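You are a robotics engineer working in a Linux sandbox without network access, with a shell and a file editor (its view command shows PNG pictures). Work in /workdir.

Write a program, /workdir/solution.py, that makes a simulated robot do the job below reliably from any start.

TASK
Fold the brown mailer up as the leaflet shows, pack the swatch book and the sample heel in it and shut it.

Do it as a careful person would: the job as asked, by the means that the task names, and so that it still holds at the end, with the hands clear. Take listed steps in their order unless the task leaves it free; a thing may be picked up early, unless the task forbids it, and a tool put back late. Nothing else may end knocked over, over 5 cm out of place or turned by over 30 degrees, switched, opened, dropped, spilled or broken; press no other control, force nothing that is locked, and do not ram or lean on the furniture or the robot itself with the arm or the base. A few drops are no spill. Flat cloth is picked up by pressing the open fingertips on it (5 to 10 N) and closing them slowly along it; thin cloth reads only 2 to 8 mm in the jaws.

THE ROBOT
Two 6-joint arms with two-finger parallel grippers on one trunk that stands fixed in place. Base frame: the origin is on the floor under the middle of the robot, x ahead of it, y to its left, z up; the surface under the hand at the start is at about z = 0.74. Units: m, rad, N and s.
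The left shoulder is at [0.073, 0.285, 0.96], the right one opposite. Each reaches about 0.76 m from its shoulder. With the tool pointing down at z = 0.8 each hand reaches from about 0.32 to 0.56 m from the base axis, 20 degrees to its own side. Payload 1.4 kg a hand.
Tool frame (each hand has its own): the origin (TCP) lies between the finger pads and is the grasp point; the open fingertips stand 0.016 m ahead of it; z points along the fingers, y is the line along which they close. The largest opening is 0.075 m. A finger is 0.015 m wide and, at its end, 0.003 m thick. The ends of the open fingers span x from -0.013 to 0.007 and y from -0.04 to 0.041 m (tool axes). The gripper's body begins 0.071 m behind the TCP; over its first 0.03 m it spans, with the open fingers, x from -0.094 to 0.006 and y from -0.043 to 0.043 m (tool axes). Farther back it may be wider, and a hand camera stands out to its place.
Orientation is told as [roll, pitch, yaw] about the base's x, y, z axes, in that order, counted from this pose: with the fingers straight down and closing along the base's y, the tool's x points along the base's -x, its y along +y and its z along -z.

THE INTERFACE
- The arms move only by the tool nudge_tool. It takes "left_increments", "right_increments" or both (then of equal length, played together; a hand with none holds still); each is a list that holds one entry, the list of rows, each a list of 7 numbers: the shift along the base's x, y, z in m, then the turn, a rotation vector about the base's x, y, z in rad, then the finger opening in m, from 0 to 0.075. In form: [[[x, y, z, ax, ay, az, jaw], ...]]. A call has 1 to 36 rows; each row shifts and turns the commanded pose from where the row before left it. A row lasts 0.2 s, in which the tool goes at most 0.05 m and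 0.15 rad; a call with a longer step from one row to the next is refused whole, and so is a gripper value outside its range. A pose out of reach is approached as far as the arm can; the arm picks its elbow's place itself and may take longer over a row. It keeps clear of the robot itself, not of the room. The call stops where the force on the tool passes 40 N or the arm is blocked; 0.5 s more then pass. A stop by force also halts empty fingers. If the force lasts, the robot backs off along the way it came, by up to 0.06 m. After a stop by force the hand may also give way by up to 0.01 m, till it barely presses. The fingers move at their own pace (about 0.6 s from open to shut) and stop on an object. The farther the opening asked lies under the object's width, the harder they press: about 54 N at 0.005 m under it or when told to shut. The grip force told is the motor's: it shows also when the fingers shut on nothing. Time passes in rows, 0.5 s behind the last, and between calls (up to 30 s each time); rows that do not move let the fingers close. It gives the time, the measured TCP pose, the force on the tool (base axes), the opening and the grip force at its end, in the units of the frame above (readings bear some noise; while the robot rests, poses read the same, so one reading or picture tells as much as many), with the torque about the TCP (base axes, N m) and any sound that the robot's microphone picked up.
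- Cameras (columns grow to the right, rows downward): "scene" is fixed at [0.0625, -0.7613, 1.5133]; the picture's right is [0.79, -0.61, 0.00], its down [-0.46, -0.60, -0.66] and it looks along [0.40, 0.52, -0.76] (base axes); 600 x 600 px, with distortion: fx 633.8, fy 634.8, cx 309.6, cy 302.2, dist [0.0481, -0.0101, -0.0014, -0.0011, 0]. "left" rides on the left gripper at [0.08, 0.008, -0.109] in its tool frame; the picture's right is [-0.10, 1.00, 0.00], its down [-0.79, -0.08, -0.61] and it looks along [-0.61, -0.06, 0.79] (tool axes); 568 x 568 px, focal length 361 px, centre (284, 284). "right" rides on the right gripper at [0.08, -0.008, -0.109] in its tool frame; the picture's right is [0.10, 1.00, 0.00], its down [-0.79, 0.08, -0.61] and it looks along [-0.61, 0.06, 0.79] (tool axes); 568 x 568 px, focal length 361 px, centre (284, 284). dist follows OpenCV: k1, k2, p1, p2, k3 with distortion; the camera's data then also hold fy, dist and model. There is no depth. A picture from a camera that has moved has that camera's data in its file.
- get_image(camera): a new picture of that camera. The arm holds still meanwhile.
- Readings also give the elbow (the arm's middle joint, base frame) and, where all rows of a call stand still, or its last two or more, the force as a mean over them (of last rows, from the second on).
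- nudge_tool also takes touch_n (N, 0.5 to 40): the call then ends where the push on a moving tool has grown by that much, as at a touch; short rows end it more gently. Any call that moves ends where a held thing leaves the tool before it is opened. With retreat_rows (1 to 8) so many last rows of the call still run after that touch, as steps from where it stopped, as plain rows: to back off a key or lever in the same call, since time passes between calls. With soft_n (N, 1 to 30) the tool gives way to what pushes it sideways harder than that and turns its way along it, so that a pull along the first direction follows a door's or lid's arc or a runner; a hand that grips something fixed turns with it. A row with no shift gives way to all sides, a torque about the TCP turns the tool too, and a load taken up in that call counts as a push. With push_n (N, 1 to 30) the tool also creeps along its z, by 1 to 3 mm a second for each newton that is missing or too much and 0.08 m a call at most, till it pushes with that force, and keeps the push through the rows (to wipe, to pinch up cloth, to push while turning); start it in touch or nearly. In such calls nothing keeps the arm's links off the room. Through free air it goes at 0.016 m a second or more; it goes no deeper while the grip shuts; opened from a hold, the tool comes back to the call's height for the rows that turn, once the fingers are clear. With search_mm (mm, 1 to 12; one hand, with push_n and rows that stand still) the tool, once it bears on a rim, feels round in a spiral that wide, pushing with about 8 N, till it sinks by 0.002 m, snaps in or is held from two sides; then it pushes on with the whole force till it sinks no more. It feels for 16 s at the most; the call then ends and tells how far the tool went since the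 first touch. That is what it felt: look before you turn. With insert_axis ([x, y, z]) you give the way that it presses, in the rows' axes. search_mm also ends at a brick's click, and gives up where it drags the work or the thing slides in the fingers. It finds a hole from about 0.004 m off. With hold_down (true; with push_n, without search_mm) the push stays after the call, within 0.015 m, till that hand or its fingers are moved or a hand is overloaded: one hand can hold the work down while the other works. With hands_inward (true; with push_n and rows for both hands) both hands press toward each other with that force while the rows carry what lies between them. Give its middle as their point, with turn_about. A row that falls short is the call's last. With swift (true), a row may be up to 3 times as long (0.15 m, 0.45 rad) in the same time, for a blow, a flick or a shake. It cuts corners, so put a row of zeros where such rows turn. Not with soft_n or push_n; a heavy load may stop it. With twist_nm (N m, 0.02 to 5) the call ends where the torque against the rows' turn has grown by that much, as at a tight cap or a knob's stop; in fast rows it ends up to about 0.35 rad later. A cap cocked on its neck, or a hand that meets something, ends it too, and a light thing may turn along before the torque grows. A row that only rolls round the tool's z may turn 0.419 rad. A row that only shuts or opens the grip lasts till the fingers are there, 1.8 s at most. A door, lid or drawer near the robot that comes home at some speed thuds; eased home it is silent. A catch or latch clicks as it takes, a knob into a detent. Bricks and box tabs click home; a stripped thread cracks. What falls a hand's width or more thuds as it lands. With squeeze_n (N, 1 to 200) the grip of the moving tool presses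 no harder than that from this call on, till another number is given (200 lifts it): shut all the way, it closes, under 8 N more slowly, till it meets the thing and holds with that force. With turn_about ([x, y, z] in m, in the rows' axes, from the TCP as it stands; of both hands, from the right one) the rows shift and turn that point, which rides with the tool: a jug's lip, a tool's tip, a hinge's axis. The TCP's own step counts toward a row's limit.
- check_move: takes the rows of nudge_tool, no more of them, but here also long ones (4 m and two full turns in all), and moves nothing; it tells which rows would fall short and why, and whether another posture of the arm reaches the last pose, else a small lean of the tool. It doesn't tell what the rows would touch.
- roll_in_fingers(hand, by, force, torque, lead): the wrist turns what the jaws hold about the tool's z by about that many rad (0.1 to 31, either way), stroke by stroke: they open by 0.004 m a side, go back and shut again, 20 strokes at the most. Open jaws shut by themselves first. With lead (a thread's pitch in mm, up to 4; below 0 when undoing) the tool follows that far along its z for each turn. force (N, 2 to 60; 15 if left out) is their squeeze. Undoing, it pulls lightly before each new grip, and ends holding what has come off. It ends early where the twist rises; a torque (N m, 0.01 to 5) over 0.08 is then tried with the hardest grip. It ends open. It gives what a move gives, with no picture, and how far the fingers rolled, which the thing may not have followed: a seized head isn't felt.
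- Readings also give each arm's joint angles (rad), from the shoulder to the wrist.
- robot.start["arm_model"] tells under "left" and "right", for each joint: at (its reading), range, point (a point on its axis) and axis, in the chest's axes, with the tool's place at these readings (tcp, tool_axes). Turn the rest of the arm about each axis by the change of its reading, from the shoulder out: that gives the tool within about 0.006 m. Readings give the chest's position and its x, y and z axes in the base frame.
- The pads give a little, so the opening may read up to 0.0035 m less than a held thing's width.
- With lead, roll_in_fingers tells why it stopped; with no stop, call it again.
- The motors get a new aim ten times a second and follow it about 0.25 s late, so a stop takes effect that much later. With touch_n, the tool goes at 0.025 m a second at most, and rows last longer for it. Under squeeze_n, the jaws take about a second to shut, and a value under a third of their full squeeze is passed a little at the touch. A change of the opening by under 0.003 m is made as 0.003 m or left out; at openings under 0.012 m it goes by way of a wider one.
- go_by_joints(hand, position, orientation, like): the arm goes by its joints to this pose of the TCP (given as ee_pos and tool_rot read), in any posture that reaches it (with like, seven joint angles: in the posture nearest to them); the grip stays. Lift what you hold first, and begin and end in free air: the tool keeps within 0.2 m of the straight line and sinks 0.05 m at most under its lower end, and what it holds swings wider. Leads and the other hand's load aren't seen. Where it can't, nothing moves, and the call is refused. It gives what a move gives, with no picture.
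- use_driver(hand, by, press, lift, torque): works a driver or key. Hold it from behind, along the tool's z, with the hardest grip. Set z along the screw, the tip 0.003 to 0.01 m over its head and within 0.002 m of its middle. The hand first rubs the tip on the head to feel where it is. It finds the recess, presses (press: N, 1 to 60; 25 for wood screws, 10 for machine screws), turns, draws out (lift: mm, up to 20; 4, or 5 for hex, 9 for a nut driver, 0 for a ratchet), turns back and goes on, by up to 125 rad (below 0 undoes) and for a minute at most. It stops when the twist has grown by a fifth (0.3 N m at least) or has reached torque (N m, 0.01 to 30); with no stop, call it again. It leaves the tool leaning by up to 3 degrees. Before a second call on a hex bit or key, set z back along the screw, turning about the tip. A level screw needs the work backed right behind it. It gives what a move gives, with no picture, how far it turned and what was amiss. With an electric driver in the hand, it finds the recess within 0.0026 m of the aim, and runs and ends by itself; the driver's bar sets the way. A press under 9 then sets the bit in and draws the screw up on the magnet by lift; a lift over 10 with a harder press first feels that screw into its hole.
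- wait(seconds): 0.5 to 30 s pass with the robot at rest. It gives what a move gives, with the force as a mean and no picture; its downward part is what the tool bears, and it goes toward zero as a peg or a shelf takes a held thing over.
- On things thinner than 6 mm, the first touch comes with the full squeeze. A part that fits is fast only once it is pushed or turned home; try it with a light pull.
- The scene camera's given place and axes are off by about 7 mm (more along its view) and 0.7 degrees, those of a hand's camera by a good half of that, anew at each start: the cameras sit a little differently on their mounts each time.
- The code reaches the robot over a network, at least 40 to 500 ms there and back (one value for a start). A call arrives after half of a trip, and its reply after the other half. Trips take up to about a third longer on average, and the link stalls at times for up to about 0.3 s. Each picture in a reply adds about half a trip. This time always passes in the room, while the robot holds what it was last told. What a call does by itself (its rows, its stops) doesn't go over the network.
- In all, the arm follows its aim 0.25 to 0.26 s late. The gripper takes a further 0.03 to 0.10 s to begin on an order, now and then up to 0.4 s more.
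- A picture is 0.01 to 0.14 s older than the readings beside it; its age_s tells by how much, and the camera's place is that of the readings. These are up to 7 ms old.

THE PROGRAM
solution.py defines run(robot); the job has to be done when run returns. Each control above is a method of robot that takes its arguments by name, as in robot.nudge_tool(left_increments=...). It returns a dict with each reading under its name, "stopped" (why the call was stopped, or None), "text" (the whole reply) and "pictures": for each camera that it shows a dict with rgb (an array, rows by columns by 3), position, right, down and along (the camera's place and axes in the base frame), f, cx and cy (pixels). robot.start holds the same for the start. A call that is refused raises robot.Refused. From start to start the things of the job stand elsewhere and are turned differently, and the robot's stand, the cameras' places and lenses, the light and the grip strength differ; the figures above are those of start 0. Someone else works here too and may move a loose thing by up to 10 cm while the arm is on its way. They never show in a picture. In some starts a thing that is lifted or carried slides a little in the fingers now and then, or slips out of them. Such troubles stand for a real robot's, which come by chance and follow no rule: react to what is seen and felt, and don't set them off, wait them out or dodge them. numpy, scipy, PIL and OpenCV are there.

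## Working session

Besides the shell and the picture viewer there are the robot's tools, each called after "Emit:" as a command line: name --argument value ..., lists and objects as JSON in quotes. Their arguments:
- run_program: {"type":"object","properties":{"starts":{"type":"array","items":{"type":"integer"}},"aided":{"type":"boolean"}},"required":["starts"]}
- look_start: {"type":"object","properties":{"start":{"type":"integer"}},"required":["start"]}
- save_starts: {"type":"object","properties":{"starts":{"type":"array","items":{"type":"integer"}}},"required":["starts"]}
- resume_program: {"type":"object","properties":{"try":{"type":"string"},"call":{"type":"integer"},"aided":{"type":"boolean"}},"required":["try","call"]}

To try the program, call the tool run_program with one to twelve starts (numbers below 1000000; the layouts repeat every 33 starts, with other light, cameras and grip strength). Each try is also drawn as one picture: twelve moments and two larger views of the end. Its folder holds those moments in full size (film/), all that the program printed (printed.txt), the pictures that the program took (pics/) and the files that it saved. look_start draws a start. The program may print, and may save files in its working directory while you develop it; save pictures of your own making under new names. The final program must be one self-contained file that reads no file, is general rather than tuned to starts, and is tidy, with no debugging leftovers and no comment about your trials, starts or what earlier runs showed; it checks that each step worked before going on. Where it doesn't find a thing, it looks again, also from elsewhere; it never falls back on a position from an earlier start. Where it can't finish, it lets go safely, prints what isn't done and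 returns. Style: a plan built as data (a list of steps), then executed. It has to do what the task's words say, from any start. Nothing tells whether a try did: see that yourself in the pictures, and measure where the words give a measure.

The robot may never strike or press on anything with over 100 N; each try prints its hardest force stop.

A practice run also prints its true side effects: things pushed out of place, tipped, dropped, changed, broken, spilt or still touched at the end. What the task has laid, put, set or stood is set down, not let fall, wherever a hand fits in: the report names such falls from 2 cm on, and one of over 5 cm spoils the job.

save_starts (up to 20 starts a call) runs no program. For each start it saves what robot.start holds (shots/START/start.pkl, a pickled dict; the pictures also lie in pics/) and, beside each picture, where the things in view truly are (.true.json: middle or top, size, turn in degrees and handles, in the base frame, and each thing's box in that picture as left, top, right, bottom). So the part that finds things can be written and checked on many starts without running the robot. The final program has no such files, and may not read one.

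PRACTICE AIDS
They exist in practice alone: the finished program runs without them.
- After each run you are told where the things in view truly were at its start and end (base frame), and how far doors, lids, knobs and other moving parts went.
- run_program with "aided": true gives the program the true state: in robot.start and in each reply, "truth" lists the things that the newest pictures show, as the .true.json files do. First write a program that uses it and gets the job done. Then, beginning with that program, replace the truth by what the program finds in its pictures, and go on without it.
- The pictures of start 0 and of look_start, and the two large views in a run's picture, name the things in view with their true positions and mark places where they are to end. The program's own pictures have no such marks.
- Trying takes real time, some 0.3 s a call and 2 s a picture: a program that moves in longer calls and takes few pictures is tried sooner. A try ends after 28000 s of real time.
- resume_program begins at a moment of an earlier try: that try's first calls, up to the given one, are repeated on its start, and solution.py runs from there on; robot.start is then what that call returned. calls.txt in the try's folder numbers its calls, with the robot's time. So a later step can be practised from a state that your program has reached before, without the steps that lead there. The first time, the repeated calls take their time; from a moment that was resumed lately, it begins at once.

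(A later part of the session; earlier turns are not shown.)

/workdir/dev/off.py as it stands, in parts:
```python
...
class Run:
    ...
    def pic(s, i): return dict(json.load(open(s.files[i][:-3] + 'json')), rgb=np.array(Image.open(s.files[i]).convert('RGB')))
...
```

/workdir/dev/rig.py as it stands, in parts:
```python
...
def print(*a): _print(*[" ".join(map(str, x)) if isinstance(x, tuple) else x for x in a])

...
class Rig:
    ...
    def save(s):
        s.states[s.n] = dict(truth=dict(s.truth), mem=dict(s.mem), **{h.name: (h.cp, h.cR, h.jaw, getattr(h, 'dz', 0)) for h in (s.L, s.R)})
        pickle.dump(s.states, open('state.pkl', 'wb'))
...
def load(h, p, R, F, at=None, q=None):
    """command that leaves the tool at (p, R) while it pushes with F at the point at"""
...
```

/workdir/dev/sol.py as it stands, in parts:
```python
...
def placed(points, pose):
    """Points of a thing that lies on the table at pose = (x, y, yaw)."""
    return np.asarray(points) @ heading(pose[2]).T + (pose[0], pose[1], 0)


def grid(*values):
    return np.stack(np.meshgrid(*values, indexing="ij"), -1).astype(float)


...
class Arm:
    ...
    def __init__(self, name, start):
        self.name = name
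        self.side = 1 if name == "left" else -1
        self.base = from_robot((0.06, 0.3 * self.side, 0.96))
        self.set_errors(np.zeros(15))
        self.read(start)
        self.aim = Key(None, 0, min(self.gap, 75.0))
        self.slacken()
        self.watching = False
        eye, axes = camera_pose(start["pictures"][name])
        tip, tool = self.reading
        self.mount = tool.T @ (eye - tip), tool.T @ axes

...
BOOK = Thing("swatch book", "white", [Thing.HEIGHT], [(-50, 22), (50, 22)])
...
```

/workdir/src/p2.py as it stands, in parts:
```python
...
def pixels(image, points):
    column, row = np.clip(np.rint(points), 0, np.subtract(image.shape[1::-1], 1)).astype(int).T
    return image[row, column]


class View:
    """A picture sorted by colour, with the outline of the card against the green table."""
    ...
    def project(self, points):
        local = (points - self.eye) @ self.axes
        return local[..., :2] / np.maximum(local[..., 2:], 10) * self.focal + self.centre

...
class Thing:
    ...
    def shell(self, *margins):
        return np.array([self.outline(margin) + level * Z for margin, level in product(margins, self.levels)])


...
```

```bash
cd /workdir && cat src/p6.py src/p7.py
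```

```text
# ------------------------------------------------------------------------------------- folding
# A crease springs back to about 0.57 of the angle it was bent to, so all are bent well past it.

def pry_up(job, hand, u, hinge, length, rise):
    """Pushes on a flat side panel's edge and lifts it by rise, so that it stays a little raised."""
    def edge(angle, push=0, lift=0, out=0, height=0):
        slope = max(angle / 2, angle - 22)
        tip = (u, hinge + length * cos(angle) + 3 + out, length * sin(angle) + height)
        return hand.key(tip, attitude(95), (0, -push * cos(slope), lift - push * sin(slope)))

    def braced(*braces):
        return [job.hold.key(job.holder, brace=brace) for brace in braces]

    hand.swing(edge(0, out=20, height=80), edge(0, out=20, height=25))
    hand.move(edge(0, out=20), edge(0, 0, -2.5, out=20), step=8)
    job.body.move({hand.arm: [edge(0, 0, -2.5), edge(0, 12, -2.5)], job.holder.arm: braced(0, 5)}, step=5)
    for angle, push in ((20, 12), (30, 11), (38, 10), (45, 10), (52, 10), (58, 10)):
        hand.move(edge(angle, push, 1), step=3, hold=0)
        if hand.tip()[2] > rise:
            break
    job.body.move({hand.arm: [edge(35, out=2), edge(20, out=24), edge(20, out=24, height=50)],
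                   job.holder.arm: braced(0)}, hold=0)


def under_lid(hand, angle, force=0, w=80):
    return hand.push(on_panel("back", (204, w, -5), back=angle), attitude(18, 22, -6), force)


def reach_under_wing(hand):
    low = attitude(35, 25)
    hand.swing(hand.key((195, 185, 90), low), hand.key((195, 175, 25), low))
    hand.move(hand.key((195, 165, 3), low, -Z), hand.key((203, 130, 3), low, -Z), step=8)


def break_front_crease(job, hand):
    """With the front wall held down, swings all the rest up from under the lid."""
    def raised(angle, force=1.5, w=88):
        return hand.push(((272 * cos(angle) - 64, w, 272 * sin(angle)), cos(angle) * Z - sin(angle) * X),
                         attitude(12, 15), force)

    reach_under_wing(hand)
    hand.move(hand.key((205, 128, 30), attitude(25, 20)), hand.key((205, 120, 62), attitude(12, 15)), raised(11))
    hand.move(*map(raised, range(18, 67, 8)), step=20, hold=3)
    hand.move(*map(raised, range(55, 14, -10)), raised(9, 0), raised(9, 0, 190), step=25, hold=0)
    change_hold(job, None)


def break_back_crease(job, hand):
    reach_under_wing(hand)
    hand.move(hand.key((203, 122, 22), attitude(27, 22), Z), hand.key((200, 104, 38), attitude(20, 22, -6), 2 * Z),
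              under_lid(hand, 21, 2.5), step=8)
    hand.move(*[under_lid(hand, angle, 3) for angle in (35, 48, 60, 76, 88)], step=20, hold=4)
    hand.move(*[under_lid(hand, angle) for angle in (70, 55, 36)], under_lid(hand, 34, w=190), step=25, hold=0)


def fold_front(job, hand):
    def at(u, z, forward=0, up=0, w=48):
        return hand.key((u, w, z), attitude(48, -8, 70), (forward, 0, up))

    hand.swing(at(-135, 90, w=130), at(-142, 35, w=70))
    hand.move(at(-143, 8))
    hand.move(at(-129, 6, 2, 0.5), at(-119, 22, 4, 1), at(-102, 37, 5, 1), at(-69, 44, 6), at(-46, 40, 5, -3),
              at(-35, 32, 4.7, -5.2), hold=8)
    hand.move(at(-46, 40, 1), at(-65, 44), at(-95, 44), at(-105, 100, w=100), step=20, hold=0)


# The back wall's angle, the finger's spot on it or the lid, the finger's attitude and its force.
BACK_SWEEP = ((45, 204, 80, (18, 22, -6), 2), (65, 204, 80, (18, 22, -6), 2), (85, 199, 80, (18, 22, -6), 2),
              (100, 192, 80, (20, 22, -8), 2.3), (114, 184, 80, (22, 20, -5), 2.5), (128, 164, 75, (30, 14, 12), 3),
              (136, 136, 62, (42, 0, 45), 5), (140, 111, 52, (52, -12, 80), 8), (146, 110, 52, (52, -12, 80), 12))


def fold_back(job, hand):
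    def keys(rows, share):
        return [hand.push(on_panel("back", (u, w, -3.5), back=angle), attitude(*way), share * force)
                for angle, u, w, way, force in rows]

    below = job.angles["back"] - 12
    hand.swing(under_lid(hand, below + 25, w=230), under_lid(hand, below, w=190))
    hand.move(under_lid(hand, below), *keys(BACK_SWEEP, 1), step=14)
    for _ in range(3):
        hand.move(*keys(BACK_SWEEP[-1:], 1), hold=24)
    hand.move(*keys(BACK_SWEEP[-2:2:-1], 0.3), under_lid(hand, 80), under_lid(hand, 78, w=200), step=15, hold=0)


# The ear's angle and the finger's attitude there.
EAR_ATTITUDES = {"front": ((0, 52, 0, 85), (60, 50, 12, 80), (110, 45, 18, 45), (150, 42, 14, 10)),
                 "back": ((-30, 35, 2, 0), (60, 37, 35, 0), (150, 37, 44, 0))}


def fold_ear(job, hand, wall):
    def behind(angle, force=0, gap=3.5):
        ear = f"left_{wall}_ear"
        spot = (81 if wall == "back" else -81, 137, -gap)
        contact = on_panel(ear, spot, **{wall: 85, ear: angle})
        return hand.push(contact, attitude(*blend(angle, EAR_ATTITUDES[wall])), force)

    if wall == "front":
        hand.enter(behind(0, gap=43), 90)
        hand.move(hand.arm.backed(behind(0, gap=43), 8), behind(0, gap=20), step=15)
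    else:
        way_round = [hand.key(tip, attitude(35, 12)) for tip in ((125, 215, 70), (135, 165, 30), (135, 130, 17))]
        hand.swing(way_round[0])
        hand.move(*way_round[1:], behind(-30, gap=13), behind(-30, 2.5), behind(-15, 2.5), step=15)
    hand.move(*[behind(angle, 2.3) for angle in (0, 15, 30, 45, 60, 81, 102, 123, 146)])
    job.body.wait(6)
    hand.leave(behind(125), behind(100), behind(80, gap=10), distance=90)


def right_back_wall(job, hand):
    def behind(angle, force=0, w=80):
        return hand.push(on_panel("back", (164, w, -3.5), back=angle), attitude(30, 4), force)

    start = job.angles["back"] - 10
    hand.swing(behind(start, w=230))
    hand.move(behind(start), step=30, hold=0)
    hand.move(behind(82, 1), behind(92, 1.5), hold=5)
    hand.move(behind(79), behind(79, w=200), step=20, hold=0)


def bend_wing_back(job, hand):
    """Gets the lid's wing out of the side wall's way."""
    def before(angle, force=0, gap=4, w=126):
        contact = on_panel("left_wing", (184, w, CARD + gap), back=90 - force, lid=-2 * force, left_wing=angle)
        return hand.push(contact, attitude(35, 42), -force)

    start = job.angles[hand.arm.name + "_wing"]
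    hand.enter(before(start, gap=20))
    hand.move(before(start, gap=20), before(min(start, 0), 2), before(-25, 3), before(-55, 3.5), hold=10)
    hand.leave(before(-25), before(0, gap=15))


# The angles of the two creases at the wall's top, the finger's spot on the inner wall, and the
# forces on the outer and inner walls. Pushing close to the creases makes the outer one give first.
ROLL_SWEEP = ((0, 26, 10, 0, 2), (12, 40, 10, 0, 7), (20, 50, 10, 0, 10), (40, 55, 11, 0, 11), (65, 55, 13, 1, 10),
              (75, 55, 20, 2, 6))


def roll_side_wall(job, hand):
    """Raises the outer wall, rolls the inner one over the ears and presses its tabs home."""
    def on_inner(outer, top, inner, along, gap):
        return on_panel("left_inner", (-15, 173 + along, -gap), left_outer=outer, left_top=top, left_inner=inner)

    def raising(angle, force=2.5):
        jaw, slope, yaw = blend(angle, ((0, 0, 33, 0), (20, 0, 33, 7), (90, 40, 28, 33)))
        tip, way = on_inner(angle, 0, 26, 40, 3.5)
        directions = attitude(slope, yaw)
        return hand.key(tip + np.cross(*directions) * jaw / 2, directions, jaw=jaw, loads=[(tip, force * way)])

    def rolling(top, inner, along, outer_force, inner_force):
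        first, first_way = on_panel("left_outer", (-15, 151, -0.5), left_outer=90)
        second, second_way = on_inner(90, top, inner, along, 0.5)
        first[1] = max(first[1], second[1] + 0.5 * (second[2] - first[2]))
        pointing = cos(35) * unit(np.cross(X, second - first)) + sin(35) * X
        key = hand.span([(first, outer_force * first_way), (second, inner_force * second_way)], pointing, -X)
        return {hand.arm: [key], job.holder.arm: [job.hold.key(job.holder, brace=-0.5 * inner_force * second_way[1])]}

    def astride(u, z, jaw, force=0, lean=46):
        tip, directions = np.array([u, min(106 - jaw / 2, 100), z]), attitude(90 - lean, 90, 90)
        return hand.key(tip, directions, jaw=jaw, loads=[(tip - 80 * directions[0], -force * Z)])

    hand.swing(hand.key((-15, 275, 90), attitude(40)), hand.key((-15, 262, 25), attitude(35)))
    hand.move(hand.key((-15, 247, 5), attitude(33)), hand.key((-15, 217, 4), attitude(33)), raising(0, 1))
    hand.move(*map(raising, range(15, 91, 15)))
    for row in ROLL_SWEEP:
        job.body.move(rolling(*row), step=10, hold=2)
    job.body.heard = ""
    hand.move(astride(-5, 42, 36, 2, 35), astride(32, 30, 44, 1), astride(36, 12, 44, 2), step=6)
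    hand.move(*[astride(36, 12, jaw, 1) for jaw in (38, 32, 26, 20, 14)], hold=0)
    for force in (19, 23, 26):
        hand.move(astride(36, 12, 14), astride(36, 12, 0), hold=6)
        hand.move(astride(36, 12, 0, force), step=8, hold=4)
        hand.move(astride(36, 12, 12.5, force), hold=6)
        if "click" in job.body.heard:
            break
    hand.move(astride(28, 14, 14), astride(28, 24, 30), astride(-30, 95, 30), step=15, hold=0)
    hand.swing(hand.key((-60, 230, 150), attitude(70, 30), jaw=30))
    if "click" not in job.body.heard:
        raise Trouble("the side wall's tabs haven't clicked home")


# ------------------------------------------------------------------------- packing and shutting

def pack(job, thing, v):
    if not best_grasp(job, thing, [30]):
        set_aside(job, thing)
    hand, _ = pick_up(job, thing, [30])
    name, side = hand.arm.name, hand.arm.side

    def over(v):
        return job.hand(name, (*placed((0, v, 0), job.pose)[:2], job.pose[2]))

    hand.move(grasp(over(side * 240), 15, u=-45), step=25)
    job.look()
    hand.move(grasp(over(side * 190), 85, u=-45), grasp(over(v), 85, u=-20), grasp(over(v), 75), step=25)
    check_held(hand, thing)
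    hand.move(grasp(over(v), 28), step=15, hold=0)
    hand.move(grasp(over(v), 2), step=8, hold=2)
    jaw = open_a_little(hand, grasp(over(v), 2)).jaw
    hand.move(grasp(over(v), 33, jaw, u=-8), grasp(over(v), 105, jaw, u=-30), step=20)
    find(job, thing, [job.view_from(hand.arm, 90, (job.pose[0] - 70, 160, 350), placed(ZERO, job.pose))])
    watch(job, name)


def packed(job, thing, v):
    u, v, _ = placed(thing.outline(-5), job.places[thing] - job.pose * (1, 1, 0)).dot(heading(job.pose[2])).T
    return np.all(np.abs(u) < 62) and np.all(np.abs(v) < 96)


def fold_flap(job, hand):
    """Pinches the tuck flap at the top of the upright lid and twists it over."""
    def pinch(angle, jaw=0, lid=0):
        tip, _ = on_panel("flap", (273, 64, CARD / 2), back=90, lid=lid, flap=angle)
        return hand.key(tip, attitude(22, 0, 90, lid + angle), jaw=jaw)

    lean = job.angles["back"] + job.angles["lid"] - 90
    hand.enter(pinch(0, 55, lean))
    hand.move(pinch(0, 55, lean), step=20)
    hand.move(pinch(0, 15), pinch(0), hold=3)
    hand.move(*map(pinch, range(15, 91, 15)), pinch(102, lid=-10), step=30, hold=20)
    hand.move(pinch(80), pinch(58), step=30)
    hand.move(pinch(58, 30), hold=2)
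    hand.leave(pinch(58, 30), distance=90)


def fold_wing(job, hand):
    def behind(angle, force=0, gap=3.5):
        contact = on_panel("left_wing", (187, 134, -gap), back=90, left_wing=angle)
        return hand.push(contact, attitude(30, 16 + angle / 40), force)

    start = min(job.angles[hand.arm.name + "_wing"], 60)
    hand.enter(behind(start, gap=20))
    hand.move(behind(start, gap=20), step=20, hold=0)
    hand.move(*[behind(angle, 3) for angle in np.linspace(start, 150, 9)])
    job.body.wait(6)
    hand.leave(behind(125), behind(100), behind(80, gap=10), distance=90)


def draw_near(job, grip):
    change_hold(job, grip)
    change_hold(job, None)
    job.look()


def is_near(job, grip):
    return apart(job.pose, (grip.x, 0, 0)) < 25


class Backstop(namedtuple("Backstop", "arm")):
    """A finger on the table behind the back wall."""

    WAY = ((70, 190, 90), (88, 130, 45), (88, 25, 25), (77, 25, 8), (77, 25, 2))

    def take(self, job):
        hand = approach(job, self.arm, lambda hand: hand.key(self.WAY[0], attitude(33)), 60)
        keys = [hand.key(tip, attitude(33)) for tip in self.WAY]
        hand.move(*keys[:3], step=25, hold=0)
        hand.move(*keys[3:], hand.key(self.WAY[-1], attitude(33), -8 * Z), step=10)
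        return hand

    def release(self, hand):
        hand.leave(*[hand.key(tip, attitude(33)) for tip in reversed(self.WAY)])


# The lid's and the flap's angles, the fingers' forces on them, the finger's spot on the flap and
# how far the lid bends away from the other finger.
TUCK_SWEEP = ((0, 57, 0, 1.5, 46, 10), (8, 63, 0, 2, 46, 10), (14, 75, 0, 2.8, 45, 8), (18, 90, 0, 3.5, 44, 6),
              (24, 103, 1, 4.2, 42, 3), (32, 112, 2, 4.6, 41, 2.5), (42, 115, 2.2, 4.6, 40, 2.5),
              (52, 115, 2.2, 4.6, 39, 2.5), (61, 114, 2.2, 4.8, 36, 2.5), (69, 112, 2.2, 5, 32, 2.5))


def tuck_lid(job, hand):
    """With one finger on the lid and one on the flap, swings the lid down and steers the flap inside."""
    def astride(lid, flap, lid_force, flap_force, along, lid_gap, flap_gap=2):
        angles, pointing = dict(back=90, lid=lid, flap=flap), attitude(28, min(0.15 * lid, 9))[0]
        first, first_way = on_panel("lid", (np.interp(flap, (60, 110), (233, 224)), 45, -lid_gap), **angles)
        second, second_way = on_panel("flap", (251.5 + along, 45, -flap_gap), **angles)
        skew = Y * ((second - first) @ pointing) / pointing[1] / 2
        loads = [(first + skew, lid_force * first_way), (second - skew, flap_force * second_way)]
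        return hand.span(loads, pointing, first_way + second_way)

    arm, start = hand.arm, astride(0, 55, 0, 0, 44, 10, 9)
    hand.enter(start, 90)
    hand.move(start, step=15)
    limit, lag = 5000 * np.array([0.45, 0.45, 0.35, 0.25, 0.2, 0.06]) / arm.STIFFNESS, 0
    for row in TUCK_SWEEP:
        key = astride(*row)
        hand.move(key._replace(push=key.push + lag))
        lag = np.clip(lag + 0.8 * (key.joints - arm.inverse(*arm.reading)), -limit, limit)
    hand.move(astride(73, 103, 3, 0, 24, 2.5, 9), astride(76, 100, 3, 0, 20, 2.5, 20), step=8, hold=2)
    hand.leave(astride(70, 90, 0, 0, 5, 20, 25), astride(55, 90, 0, 0, 5, 20, 25), distance=90)


def press_lid(job, hand):
    def on_lid(angle, force=0, gap=0.5):
        return hand.push(on_panel("lid", (227, 0, -gap), back=90, lid=angle), attitude(73), force)

    start = min(job.angles["lid"], 75)
    hand.swing(on_lid(start, gap=70), on_lid(start, gap=30))
    hand.move(on_lid(start, gap=5), on_lid(77, 3), on_lid(84, 4), on_lid(90, 5), on_lid(90, 9), step=8)
    job.body.wait(5)
    hand.move(on_lid(90), on_lid(85, gap=80), hold=0)
# ---------------------------------------------------------------------------------------- plan

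TRIES = 3


class Chore(namedtuple("Chore", "name action check arguments", defaults=[()])):
    """A step that has both hands to itself."""

    def done(self, job):
        return self.check(job, *self.arguments)

    def do(self, job):
        change_hold(job, None)
        self.action(job, *self.arguments)


class Fold(namedtuple("Fold", "name hold arm action creases arguments", defaults=[()])):
    """A step in which one hand folds while the other holds; creases gives (least, usual, most) angles."""

    def done(self, job):
        return all(least <= job.angles[name] <= most for name, (least, _, most) in self.creases.items())

    def do(self, job):
        change_hold(job, self.hold)
        job.look()
        self.action(job, job.hand(self.arm), *self.arguments)
        watch(job, self.arm)
        job.look({name: usual for name, (_, usual, _) in self.creases.items()})


def surveyed(job):
    return len(job.places) == 2


def ear_steps(side, hold):
    return [Fold(f"turn the {side} {wall} ear in", hold, side, fold_ear, {f"{side}_{wall}_ear": (65, 88, 130)}, [wall])
            for wall in ("front", "back")]


def side_wall_steps(side, hold, aim, action, creases):
    return [
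        Fold(f"pry the {side} inner wall up", hold, side, pry_up, {f"{side}_inner": (12, 24, 180)}, (-12, 173, 61, 45)),
        Fold(aim, hold, side, action, creases),
        Fold(f"roll the {side} side wall over", hold, side, roll_side_wall,
             {f"{side}_outer": (75, 90, 105), f"{side}_top": (50, 88, 130), f"{side}_inner": (50, 92, 130)}),
    ]


PLAN = [
    Chore("find the mailer, the swatch book and the sample heel", survey, surveyed),
    Chore("set the swatch book aside", set_aside, out_of_the_way, [BOOK]),
    Chore("set the sample heel aside", set_aside, out_of_the_way, [HEEL]),
    Chore("slide the blank within reach of both hands", slide, lies_at, [(385, -10, -30)]),
    Fold("pry the right lid wing up", Press("left", (175, 30), (48, 60, 60), 24), "right", pry_up,
         {"right_wing": (12, 24, 90)}, (198, 92.6, 53.3, 35)),
    Fold("break the front wall's crease", Press("left", (-85, 30), (61, 0, 77), 24), "right", break_front_crease,
         {"front": (9, 18, 110)}),
    Fold("break the back wall's crease", Press("left", (0, 62), (59, 0, 90), 22), "right", break_back_crease,
         {"back": (25, 41, 110)}),
    Chore("turn the mailer square to the robot", slide, lies_at, [(400, 0, 0)]),
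    Fold("fold the front wall up", Press("left", (15, 15), (55,), 24), "right", fold_front, {"front": (55, 72, 110)}),
    Fold("fold the back wall up", Press("left", (20, 200), (63, 0, 28), 26), "right", fold_back,
         {"back": (76, 86, 110), "left_back_ear": (-70, -25, 20), "right_back_ear": (-70, -25, 20)}),
    *ear_steps("right", Grip("left", 412, 85, 20, 61)),
    *ear_steps("left", Grip("right", 412, 85, 20, 61)),
    *side_wall_steps("left", Grip("right", 465, 87, 20, 61),
                     "set the back wall upright", right_back_wall, {"back": (86, 89, 93)}),
    *side_wall_steps("right", Grip("left", 465, 90, 20, 61),
                     "bend the right lid wing back", bend_wing_back, {"right_wing": (-60, -10, -1)}),
    Chore("pack the sample heel", pack, packed, [HEEL, -30]),
    Chore("pack the swatch book", pack, packed, [BOOK, 37]),
    Fold("fold the tuck flap", Grip("left", 465, 90, 42, 48), "right", fold_flap, {"flap": (42, 53, 110)}),
    Fold("fold the right lid wing", Grip("left", 465, 90, 42, 48), "right", fold_wing, {"right_wing": (78, 86, 120)}),
    Fold("fold the left lid wing", Grip("right", 465, 90, 42, 48), "left", fold_wing, {"left_wing": (78, 86, 120)}),
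    Chore("draw the mailer nearer", draw_near, is_near, [Grip("right", 415, 90, 42, 48)]),
    Fold("tuck the wings and the flap in", Backstop("left"), "right", tuck_lid,
         {"lid": (62, 72, 100), "flap": (80, 102, 130)}),
    Fold("press the lid shut", None, "right", press_lid, {"lid": (86, 90, 100), "flap": (75, 90, 130)}),
]


def carry_out(step, job):
    """Repeats a step till it is seen to be done; gives what stood in the way if it never is."""
    problem = None
    for _ in range(TRIES):
        if step.done(job) and not problem:
            break
        try:
            step.do(job)
            problem = None
        except Trouble as trouble:
            problem = str(trouble)
            let_go(job)
    return problem or (None if step.done(job) else "it didn't come out right")


def run(robot):
    job = Job(robot)
    for index, step in enumerate(PLAN):
        problem = carry_out(step, job)
        if problem:
            let_go(job)
            print(f"Could not {step.name}: {problem}.")
            print("Not done:", "; ".join(later.name for later in PLAN[index:]))
            return
    print("The mailer is folded, packed and shut.")
```

```bash
cd /workdir && cat go.sh lg.sh build.sh; cat dev/devrun.py; cat dev/dry.py; cat dev/off.py; cat dev/ed.py; ls runs | tail -20
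```

```text
#!/bin/bash
# go.sh LAST [TRY FIRST [PATCH]]: stub solution.py that runs the real program with logging
cd /workdir; ./build.sh
cat > solution.py <<EOT
import sys; sys.path.insert(0, '/workdir/dev')
import devrun; devrun.OPT.update(last=int('$1'), resume='$2', first=int('0$3'), patch='$4')
run = devrun.run
EOT
[ -n "$2" ] && cd dev && python3 -c "
import pickle, glob, sol
f = glob.glob('/workdir/runs/$2*/state.pkl')[0]; print(f.split('/')[-2], 'call', pickle.load(open(f, 'rb'))[sol.PLAN[int('$3')].name][0])"
true
#!/bin/bash
# lg.sh RUNPREFIX [first last]: the log of these steps
cd /workdir; for d in $([ -d runs/$1 ] && echo runs/$1 || ls -d runs/$1*); do echo "#### $d"; awk -v a=${2:-0} -v b=${3:-99} '/^== /{on=($2>=a && $2<=b)} on' $d/log.txt | grep -v "take:2\|release:.*\] *$\|LOOK[0-9]* d[-0-9,]* *$\|let_go.*\] *$" | sed 's/ g0.0//g; s/(the readings.*//; s/; the commanded pose.*//; s/roll_side_wall/roll/; s/\(\]\) [lr]\[-[67][0-9],[45][0-9][^]]*g2\.[0-9]\]/\1/'; done
#!/bin/bash
# concatenates src/p*.py into dev/sol.py
cd /workdir; python3 - <<'EOT'
import glob
open('dev/sol.py', 'w').write('\n\n\n'.join(open(f).read().strip('\n') for f in sorted(glob.glob('src/p*.py'))) + '\n')
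EOT
"""runs dev/sol.py with truth logging, state pickling and resume"""
import sys, pickle, inspect, time, traceback, glob
import numpy as np, cv2, sol
from sol import *
np.set_printoptions(precision=1, suppress=True, linewidth=200)
OPT = dict(big=22, force=False, resume=None, first=0, last=99, patch=None)
def short(n): return ''.join(w[0] for w in n.split('_')) if '_' in n else n
class Proxy:
    def __init__(s, robot):
        s.r, s.Refused, s.n, s.T, s.fresh = robot, robot.Refused, 0, {}, set(); s.start = s.take(dict(robot.start)); s.pics = []; s.clock = 0
    def take(s, r):
        L = r.pop('truth', None) or []; s.clock = r.get('clock', getattr(s, 'clock', 0))
        N = {t['name'].replace('brown mailer ', '').replace('lid wing', 'wing').replace('tuck ', '').replace('wall top', 'top').replace(' wall', '').replace(' ', '_'): t for t in L}
        s.T.update(N); s.fresh = set(N); return r
    def __getattr__(s, name):
        def call(**k):
            s.n += 1; r = s.take(dict(getattr(s.r, name)(**k)))
            if name == 'get_image': s.pics.append(k['camera'])
            if 'left_force' in r: s.last = r
            if r.get('stopped') or 'short by' in r['text']: log('  STOP', r.get('stopped'), *[str(v)[-160:] for kk, v in r.items() if kk != 'text' and 'short by' in str(v)], show=True)
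            if r.get('heard'): log('  HEARD', r['heard'])
            return r
        return call
    def angles(s): return {k: t['now'] for k, t in s.T.items() if 'now' in t}
    def pose(s):
        m = s.T.get('brown_mailer'); return np.array([m['centre'][0] * 1000, m['centre'][1] * 1000, (m['yaw'] + 270) % 360 - 180]) if m else np.zeros(3)
LOG = None
def log(*a, show=False):
    t = ' '.join(map(str, a)); LOG.write(t + '\n'); LOG.flush()
    if show: print(t[:170])
I = lambda v: ','.join('%d' % round(x) for x in v)
def run(robot):
    global LOG
    LOG = open('log.txt', 'w'); P = Proxy(robot); states = {}; seen = {}; looks = []
    if OPT['patch']: __import__(OPT['patch'])
    if OPT['resume']:
        states = pickle.load(open(glob.glob('/workdir/runs/%s*/state.pkl' % OPT['resume'])[0], 'rb')); name = OPT.get('state') or sol.PLAN[OPT['first']].name
        P.n, P.T, data = states[name]; job = pickle.loads(data); job.body.robot = P; job.places = dict(zip((BOOK, HEEL), job.places.values())); states = {k: v for k, v in states.items() if v[0] <= P.n}
    else: job = Job(P)
    def changes():
        out = []
        for k, v in P.angles().items():
            if abs(v - seen.get(k, 0)) > 1.5: out.append('%s=%.0f' % (short(k), v)); seen[k] = v
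        if apart(P.pose(), seen.get('pose', ZERO)) > 2.5: seen['pose'] = P.pose(); out.append('@' + I(P.pose()))
        for k in ('swatch_book', 'sample_heel'):
            c = np.r_[np.multiply(P.T[k]['centre'], 1000), P.T[k]['yaw'], P.T[k].get('tilt', 0)] if k in P.T else np.zeros(5)
            if np.abs(c - seen.get(k, 0)).max() > 2.5: seen[k] = c; out.append(k[-4:] + '=' + I(c))
        t = P.T.get('brown_mailer', {}).get('tilt', 0)
        return ' '.join(out) + (' TILT%d' % t if t > 1 else '')
    def where(): f = [f for f in inspect.stack(0)[2:] if f.function not in ('move', 'swing', 'enter', 'leave')][0]; return '%s:%d' % (f.function, f.lineno - f.frame.f_code.co_firstlineno)
    _move, _wait, _look, _carry, _views, _let = Body.move, Body.wait, Job.look, sol.carry_out, Job.views, sol.let_go
    def move(s, paths, **o):
        try: _move(s, paths, **o)
        finally:
            t = ''
            for a, keys in paths.items():
                if job.pose is not None and o.get('step', 0) < 40:
                    h = job.hand(a.name); want = (a.true_pose(a.chain(keys[-1].joints)[:2])[0] - h.origin) @ h.axes
                    rot = np.degrees(rotation_vector(a.reading[1] @ a.chain(keys[-1].joints)[1].T)) @ h.axes * a.side
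                    t += ' %s[%s e%s g%.1f%s%s]' % (a.name[0], I(h.tip()), I(h.tip() - want), a.gap, (' r' + I(rot)) * bool(np.abs(rot).max() > 3), (' F' + I(np.array(P.last[a.name + '_force']) @ h.axes) + ' S%d' % P.last[a.name + '_finger_force']) * bool(OPT.get('force')))
            for a in s.arms.values():
                F = np.array(P.last[a.name + '_force'])
                if np.linalg.norm(F) > OPT['big'] and job.pose is not None and np.linalg.norm(F - seen.get(a.name, 0)) > 3: t += ' F%s%s=%d' % (a.name[0], I(F @ job.hand(a.name).axes), np.linalg.norm(F)); seen[a.name] = F
            c = changes()
            if c or t: log(' #%d %s%s %s' % (P.n, where(), t, c))
    def wait(s, t): _wait(s, t); log(' #%d wait %s %s' % (P.n, t, changes()))
    def views(s): V = _views(s); looks.append(dict(n=P.n, pose=s.pose, angles=dict(s.angles), cams=[(c, v.eye, v.axes) for c, v in zip(P.pics[-len(V):], V)], pic=len(P.pics), truth=(P.pose(), P.angles()))); return V
    def look(s, expected=()):
        try: return _look(s, expected)
        finally:
            A = P.angles(); looks[-1].update(expected=dict(expected), fit=(s.pose, dict(s.angles)))
            log(' #%d LOOK%d %s' % (P.n, len(looks) - 1, 'd' + I(s.pose - P.pose())), ' '.join('%s=%.0f(%.0f)' % (short(k), v, A.get(k, 0)) for k, v in s.angles.items() if k in expected or abs(v - A.get(k, 0)) > 5), changes())
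    def let_go(job): log('  TROUBLE', sys.exc_info()[1], show=True); _let(job)
    def carry(step, job):
        i = sol.PLAN.index(step); job.body.robot = None; states[step.name] = (P.n, dict(P.T), pickle.dumps(job)); job.body.robot = P
        pickle.dump(states, open('state.pkl', 'wb')); pickle.dump(looks, open('looks.pkl', 'wb'))
        if i > OPT['last']: raise SystemExit
        log('== %d %s (#%d, %.0f s)' % (i, step.name, P.n, P.clock)); return _carry(step, job)
    Body.move, Body.wait, Job.look, Job.views, sol.let_go = move, wait, look, views, let_go
    try:
        for i, step in list(enumerate(sol.PLAN))[OPT['first']:]:
            problem = carry(step, job)
            if problem: log('FAILED', i, step.name, problem, show=True); _let(job); break
        else: log('DONE', show=True)
    except SystemExit: pass
    except Exception: log(traceback.format_exc()); print(traceback.format_exc()[-500:])
    pickle.dump(looks, open('looks.pkl', 'wb')); log('END #%d' % P.n, ' '.join('%s=%.0f' % (short(k), v) for k, v in sorted(P.angles().items()) if abs(v) > 2), show=True)
"""dry run of the real program: python3 dry.py START [first last]"""
import sys, pickle, json, inspect
import numpy as np, sol, col, blank, kin
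from sol import *
np.set_printoptions(precision=2, suppress=True, linewidth=180)
n = int(sys.argv[1]); lo, hi = (int(x) for x in (sys.argv[2:4] or (0, 99)))
st = pickle.load(open(f'/workdir/shots/{n}/start.pkl', 'rb')); T = {}
for c in ('scene', 'left', 'right'):
    for t in json.load(open(f'/workdir/shots/{n}/pics/000_{c}.true.json'))['things']: T[t['name']] = t
CH = {k: kin.Chain(st['arm_model'][k], np.array([0, 0, .96])) for k in ('left', 'right')}
class Fake:
    start = st
    class Refused(Exception): pass
job = Job(Fake()); body = job.body; ON = [True]
def send(s, rows, options):
    for a in rows: a.reading = a.chain(a.aim.joints)[:2]; a.gap = a.aim.jaw or (2.2 if 'take' in [f.function for f in inspect.stack(0)] else 50)
    return None, None
Body.allows = lambda s, a, k: a.leeway(k) > .1; Body.send = send; Body.wait = lambda s, t: None
def look(s, expected=()): s.angles.update(expected); s.pose = s.holder.pose if isinstance(s.hold, Grip) else s.pose; return 0
Job.look = look; Job.view = lambda s, c: None
def fsurvey(job):
    m = T['brown mailer']; job.pose = np.array([*np.multiply(m['centre'][:2], 1000), m['yaw'] + 90]); job.free[:] = True
    stand_aside(job, *job.arms); watch(job, *job.arms); stand_aside(job, 'right')
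    for name, arm in job.arms.items():
        [job.view_from(arm, *view, placed((60, 0, 0), job.pose)) for view in BLANK_VIEWS]; table_views(job, arm); stand_aside(job, name)
    watch(job, *job.arms)
    for th in (BOOK, HEEL): job.places[th] = np.array([*np.multiply(T[th.name]['centre'][:2], 1000), (T[th.name]['yaw'] + 90) % 180 - 90])
def ffind(job, thing, views):
    if inspect.stack()[1].function != 'pick_up': job.places[thing] = np.array(LAST[0])
LAST = [None]; _open = open_a_little
def fopen(hand, key):
    tip, tool, _ = hand.arm.chain(key.joints); LAST[0] = (*tip[:2], np.degrees(np.arctan2(-tool[1, 0], -tool[0, 0]))); return _open(hand, key)
sol.open_a_little = fopen; sol.find = ffind
SHORT = {v.replace(' wall', '').replace('lid wing', 'wing').replace('tuck ', '').replace(' ', '_'): k for k, v in blank.NAMES.items()}
def tcp(arm, q): tip, tool, _ = arm.chain(q); return (tip - 16 * tool[:, 2]) / 1000 + (0, 0, .74), tool
_move = Body.move
def move(s, paths, step=12, hold=1, **o):
    out = {}; worst = 1; tr = 1; N = max(map(len, paths.values())); s.heard = 'click'
    cur = {a: (a.inverse(*a.command), getattr(a, 'nom', a.inverse(*a.command))) for a in s.arms.values()}
    for i in range(N if ON[0] else 0):
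        for part in ((1,) if step > 40 else (.5, 1)):
            C = []
            for a in s.arms.values():
                q, qn, jaw = *cur[a], a.aim.jaw
                if a in paths:
                    k = paths[a][min(i, len(paths[a]) - 1)]; q, qn, jaw = q + part * (k.joints + k.push - q), qn + part * (k.joints - qn), k.jaw
                    if part == 1: cur[a] = q, qn
                    m = np.minimum(q - a.RANGE[0], a.RANGE[1] - q); m[4] -= .2; m[2] = min(m[2], qn[2] - .4)
                    if m.min() < 0: key = f'{a.name[0]} J{m.argmin() + 1}'; out[key] = min(out.get(key, 0), round(float(m.min()), 2))
                    if job.pose is not None:
                        class S: O = np.array([*job.pose[:2] / 1000, .74]); M = heading(job.pose[2]) * (1, a.side, 1); h = type('H', (), dict(side=a.side, chain=CH[a.name]))
                        for nm, d in blank.gaps(S, (*tcp(a, qn), jaw / 1000), {SHORT[k]: v for k, v in job.angles.items() if k in SHORT}, 10, fingers=step > 40).items(): key = a.name[0] + ' ' + nm; out[key] = min(d, out.get(key, 99))
                C.append(col.caps(CH[a.name], CH[a.name].ik(*tcp(a, q))[0], jaw / 1000)); tr = min(tr, col.trunk(C[-1]))
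            worst = min(worst, col.clearance(*C))
    for a in paths: a.nom = paths[a][-1].joints
    if worst < .02: out['ARMS'] = round(worst * 1000)
    if tr < .01: out['TRUNK'] = round(tr * 1000)
    if out:
        f = [f for f in inspect.stack()[1:] if f.function not in ('move', 'swing', 'enter', 'leave')][0]
        print('   ', f.function, f.lineno, 'swing' * (step > 40), ' '.join(f'{k}={v}' for k, v in out.items()))
    _move(s, paths, step, hold, **o)
Body.move = move
PLAN[0] = PLAN[0]._replace(action=fsurvey)
for i, step in enumerate(PLAN[:hi + 1]):
    ON[0] = i >= lo
    if ON[0]: print(i, step.name)
    if not step.done(job) or isinstance(step, Fold): step.do(job)
    if 'nearer' in step.name: job.pose = job.holder.pose
"""offline access to a logged run: R = Run('093_start3'); R.view(i), R.looks, R.job, R.states"""
import pickle, glob, json, sol, numpy as np, time
from PIL import Image
from sol import *
np.set_printoptions(precision=1, suppress=True, linewidth=180)
class Run:
    def __init__(s, name):
        s.dir = '/workdir/runs/' + name; s.states = pickle.load(open(s.dir + '/state.pkl', 'rb')); s.looks = pickle.load(open(s.dir + '/looks.pkl', 'rb'))
        s.job = pickle.loads(list(s.states.values())[-1][2]); s.files = [f for f in sorted(glob.glob(s.dir + '/pics/*.png'), key=lambda f: int(f.split('/')[-1].split('_')[0])) if '/000_' not in f]
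    def cam(s, i): return s.files[i].split('_')[-1][:-4]
    def pic(s, i): return dict(json.load(open(s.files[i][:-3] + 'json')), rgb=np.array(Image.open(s.files[i]).convert('RGB')))
    def view(s, i):
        v = View(s.pic(i)); c = s.cam(i); v.eye, v.axes = s.job.arms[c].true_camera(*v.as_read) if c != 'scene' else s.job.scene_camera; return v
    def look_views(s, L): return [s.view(i) for i in range(L['pic'] - len(L['cams']), L['pic'])]
    def truth(s, step, name): t = list(s.states.values())[step][1][name]; return np.array([t['centre'][0] * 1000, t['centre'][1] * 1000, t['yaw']])
def short(n): return ''.join(w[0] for w in n.split('_')) if '_' in n else n
import glob
def sub(old, new, count=1):
    hits = [f for f in sorted(glob.glob('/workdir/src/p*.py')) if old in open(f).read()]
    total = sum(open(f).read().count(old) for f in hits)
    assert total and (count is None or total == count), (total, old[:80])
    for f in hits: s = open(f).read(); open(f, 'w').write(s.replace(old, new))
def fn(name, text):
    """replaces a top-level function or class"""
    import ast
    for f in sorted(glob.glob('/workdir/src/p*.py')):
        s = open(f).read(); L = s.split('\n'); body = ast.parse(s).body
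        for part in name.split('.'):
            node = next((n for n in body if getattr(n, 'name', None) == part or isinstance(n, ast.Assign) and getattr(n.targets[0], 'id', None) == part), None)
            body = getattr(node, 'body', [])
        if node: L[node.lineno - 1:node.end_lineno + (0 if text else 2 - ('.' in name))] = text.strip('\n').split('\n') if text else []; open(f, 'w').write('\n'.join(L)); return
    raise KeyError(name)
080_start5
081_start5
082_start5
083_start5
084_start5
085_start5
086_start5
087_start5
088_start1
088_start5
089_start1
090_start1
091_start1
092_start1
093_start1
093_start14
093_start20
093_start3
093_start30
093_start5
```

```bash
cd /workdir/dev && cat u2.py; echo ------; cat u4.py; echo -----; cat u5.py; cd .. && ./build.sh && cd dev && time python3 u4.py 093_start30
```

```text
from off import *
import sys
for run in sys.argv[1:]:
    R = Run(run); n0 = 25 if 'start30' in run else 0
    V = [R.view(i) for i in range(4 + n0, 25 + n0)]; j = pickle.loads(list(R.states.values())[1][2]); d = j.pose - R.truth(1, 'brown_mailer')
    for th in (BOOK, HEEL):
        T = R.truth(0, th.name.replace(' ', '_')) + d * (1, 1, 0); t = time.time()
        e = lambda p: '-' if p is None else '%.0f,%.0f,%.0f' % (*(p - T)[:2], ((p - T)[2] + 90) % 180 - 90)
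        print(run, th.name, e(sighting(th, V)), '%.1fs' % (time.time() - t), '| single:', *[e(sighting(th, [V[i]])) for i in (8, 9, 18, 19, 20)], '|', *([e(sighting(th, [R.view(i)])) for i in (-3, -2, -1)] if '14' in run and th is HEEL else []))
------
from off import *
import sys
# every hand picture after the survey: sightings against the truth of the nearest state
for run in sys.argv[1:]:
    R = Run(run); S = list(R.states.values()); d = pickle.loads(S[1][2]).pose - R.truth(1, 'brown_mailer'); out = []
    used = {i for L in R.looks for i in range(L['pic'] - len(L['cams']), L['pic'])}
    for i in range(25 + 25 * ('30' in run), len(R.files)):
        if i in used: continue
        v = R.view(i)
        for th in (BOOK, HEEL):
            p = sighting(th, [v])
            if p is not None:
                e = min([p - R.truth(k, th.name.replace(' ', '_')) - d * (1, 1, 0) for k in range(len(S))], key=lambda e: np.hypot(*e[:2]))
                out.append('%d%s:%.0f,%.0f,%.0f' % (i, th.name[-4], *e[:2], (e[2] + 90) % 180 - 90))
        if not out or not out[-1].startswith(str(i)): out.append('%d-' % i)
    print(run, *out)
-----
from off import *
import sys
out = []
for a in sys.argv[1:]:
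    run, i, th = a.split(':'); R = Run(run); i = int(i); th = BOOK if th == 'b' else HEEL; v = R.view(i); p = sighting(th, [v]); im = R.pic(i)['rgb']; cl = im // 2
    cl[v.colours['orange']] = (255, 0, 0); cl[v.colours['card']] = (200, 200, 0); cl[v.colours['table']] = (0, 130, 0); cl[v.colours['white']] = (120, 120, 255)
    if p is not None:
        for q in v.project(placed(th.shell(0), p)).reshape(-1, 2): cv2.circle(cl, tuple(np.rint(q).astype(int).tolist()), 1, (255, 255, 255), -1)
    out.append(cv2.resize(np.vstack([im[40:440, 84:484], cl[40:440, 84:484]]), (300, 600), interpolation=cv2.INTER_AREA))
Image.fromarray(np.hstack(out)).save('/workdir/pics/m.png')
093_start30 50b:-7,4,1 51- 151h:1,-8,0 154- 155h:-1,8,2 156- 157h:-1,1,1 158- 161b:439,-498,-44 162b:-3,7,1 162h:-1,8,4 163- 164b:-2,-1,2 164h:-1,1,0
real	0m4.977s
user	0m5.006s
sys	0m0.088s
```

```bash
cd /workdir/dev && python3 u5.py 093_start30:50:b 093_start30:51:b 093_start30:156:b 093_start30:161:b 093_start30:37:b 093_start30:38:b; python3 u2.py 093_start30 093_start14
```

```text
093_start30 swatch book - 3.2s | single: -5,9,1 - - - - |
093_start30 sample heel 9,-3,-86 1.2s | single: - - - 6,-5,5 7,5,73 |
093_start14 swatch book 2,-0,2 1.1s | single: - - - - 3,-0,-2 |
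093_start14 sample heel -3,-1,6 1.3s | single: - - -4,-5,6 - -2,-0,-2 | -0,-8,-3 -2,-8,-7 -2,-9,2
```

View /workdir/pics/m.png

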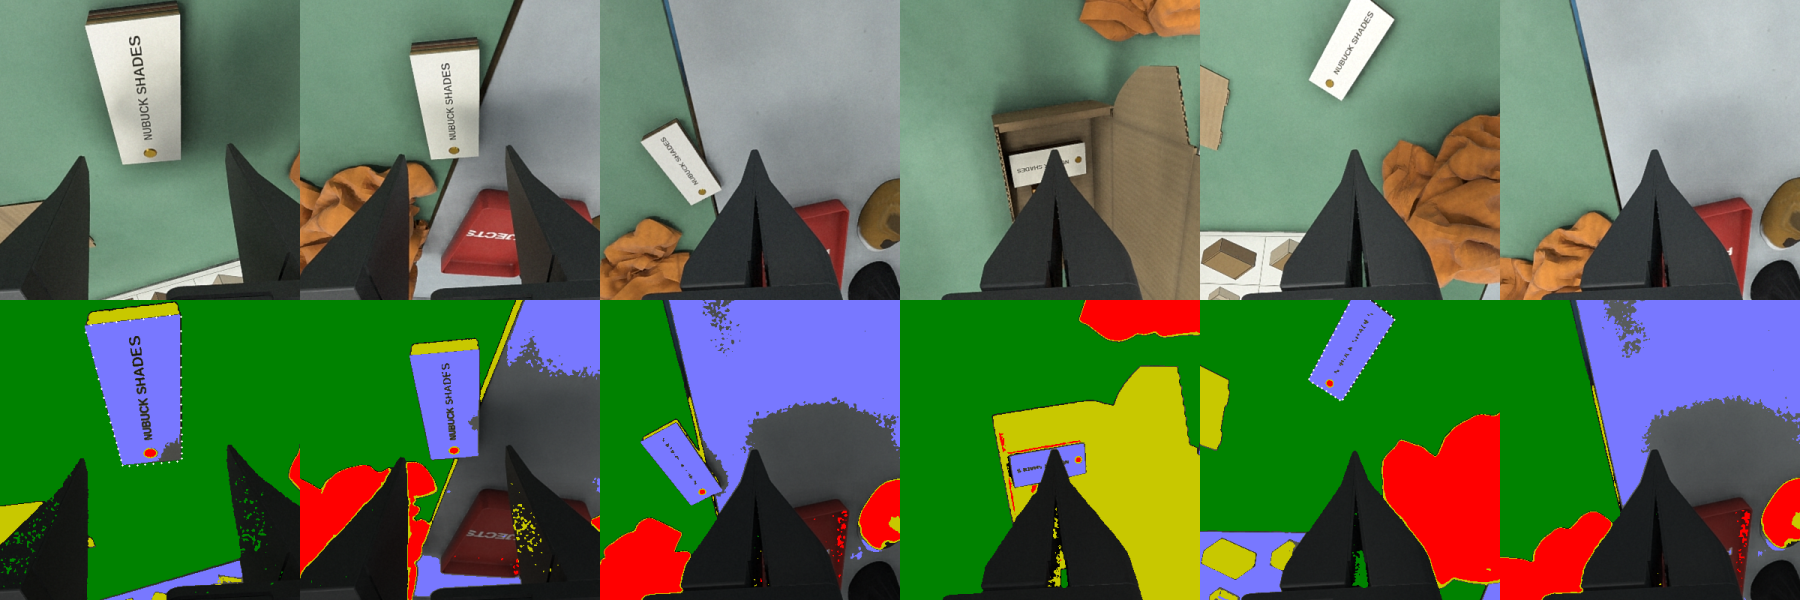

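```bash
cd /workdir/dev && cat > u6.py <<'EOT'
from off import *
def feats(rgb):
    rgb = np.asarray(rgb, np.float32)
    red, green, blue = np.log(cv2.GaussianBlur(rgb, (0, 0), 1.0) + 4).transpose(2, 0, 1)
    r, y, l = red - green, green - blue, green - 5.0
    t = (r < -0.12) & (y > 0.06)
    return np.dstack([r - .27 - np.median(r[t]), y + .17 - np.median(y[t]), l - np.median(l[t])])
np.set_printoptions(precision=2)
ims = []
for n in range(33):
    st = pickle.load(open(f'/workdir/shots/{n}/start.pkl', 'rb')); T = {t['name']: t for t in json.load(open(f'/workdir/shots/{n}/pics/000_scene.true.json'))['things']}
    v = View(st['pictures']['scene']); F = feats(st['pictures']['scene']['rgb'])
    g = grid(np.arange(900, 0, -3.), np.arange(750, -750, -3.), [0])[:, :, 0]
    im = cv2.remap(np.asarray(st['pictures']['scene']['rgb']), v.project(g).astype(np.float32), None, cv2.INTER_LINEAR)
    cv2.putText(im, str(n), (5, 25), 0, .8, (255, 255, 0), 2)
    for y in (-430, 430): cv2.circle(im, (int((750 - y) / 3), int((900 - 410) / 3)), 6, (255, 0, 255), 2)
    ims.append(cv2.resize(im, (375, 225), interpolation=cv2.INTER_AREA))
    if 'swatch book' in T and n % 3 == 0:
        t = T['swatch book']; p = np.array([t['centre'][0] * 1000, t['centre'][1] * 1000, t['yaw']])
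        f = pixels(F, v.project(placed(BOOK.shell(-12, -16), p)).reshape(-1, 2)); w = F[v.colours['white']]
        print(n, np.median(f, 0), 'all white', np.percentile(w, 25, 0), np.percentile(w, 75, 0), len(w))
ims += [ims[0] * 0] * 2
Image.fromarray(np.vstack([np.hstack(ims[i:i + 5]) for i in range(0, 35, 5)])).save('/workdir/pics/m.png')
R = Run('093_start30')
for i, pts in ((51, [(280, 180), (440, 80), (400, 200)]), (156, [(180, 250), (350, 100)]), (50, [(250, 150), (310, 240)])):
    F = feats(R.pic(i)['rgb']); print(i, [np.median(F[y - 8:y + 8, x - 8:x + 8].reshape(-1, 3), 0) for x, y in pts])
EOT
python3 u6.py
```

```text
0 [-0.04 -0.02 -1.11] all white [-0.02 -0.01  0.17] [0.01 0.03 0.42] 52644
3 [0.02 0.05 0.46] all white [-0.01 -0.01  0.19] [0.01 0.04 0.43] 45823
6 [0.02 0.04 0.43] all white [-0.02 -0.    0.18] [0.01 0.04 0.42] 46776
9 [0.01 0.03 0.43] all white [-0.03 -0.02  0.26] [0.01 0.02 0.41] 57982
12 [0.04 0.06 0.44] all white [-0.01  0.02  0.22] [0.02 0.05 0.43] 50787
15 [0.01 0.03 0.5 ] all white [-0.02 -0.02  0.16] [0.   0.03 0.45] 60448
18 [-0.02  0.05 -0.96] all white [-0.03 -0.02  0.23] [0.01 0.03 0.43] 56284
21 [0.   0.04 0.49] all white [-0.02 -0.04  0.25] [0.01 0.02 0.59] 68094
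24 [0.02 0.06 0.18] all white [-0.02 -0.    0.19] [0.   0.04 0.34] 69270
27 [-0.03 -0.   -1.09] all white [-0.03 -0.01  0.16] [0.01 0.03 0.39] 51453
30 [0.01 0.06 0.32] all white [-0.02 -0.01  0.19] [0.   0.03 0.43] 62947
51 [array([0.01, 0.05, 0.28], dtype=float32), array([-0.04, -0.02,  0.14], dtype=float32), array([-0.05, -0.03, -0.17], dtype=float32)]
156 [array([-0.  ,  0.03,  0.42], dtype=float32), array([-0.05, -0.01,  0.19], dtype=float32)]
50 [array([0.01, 0.05, 0.41], dtype=float32), array([-0.  ,  0.05,  0.08], dtype=float32)]
```

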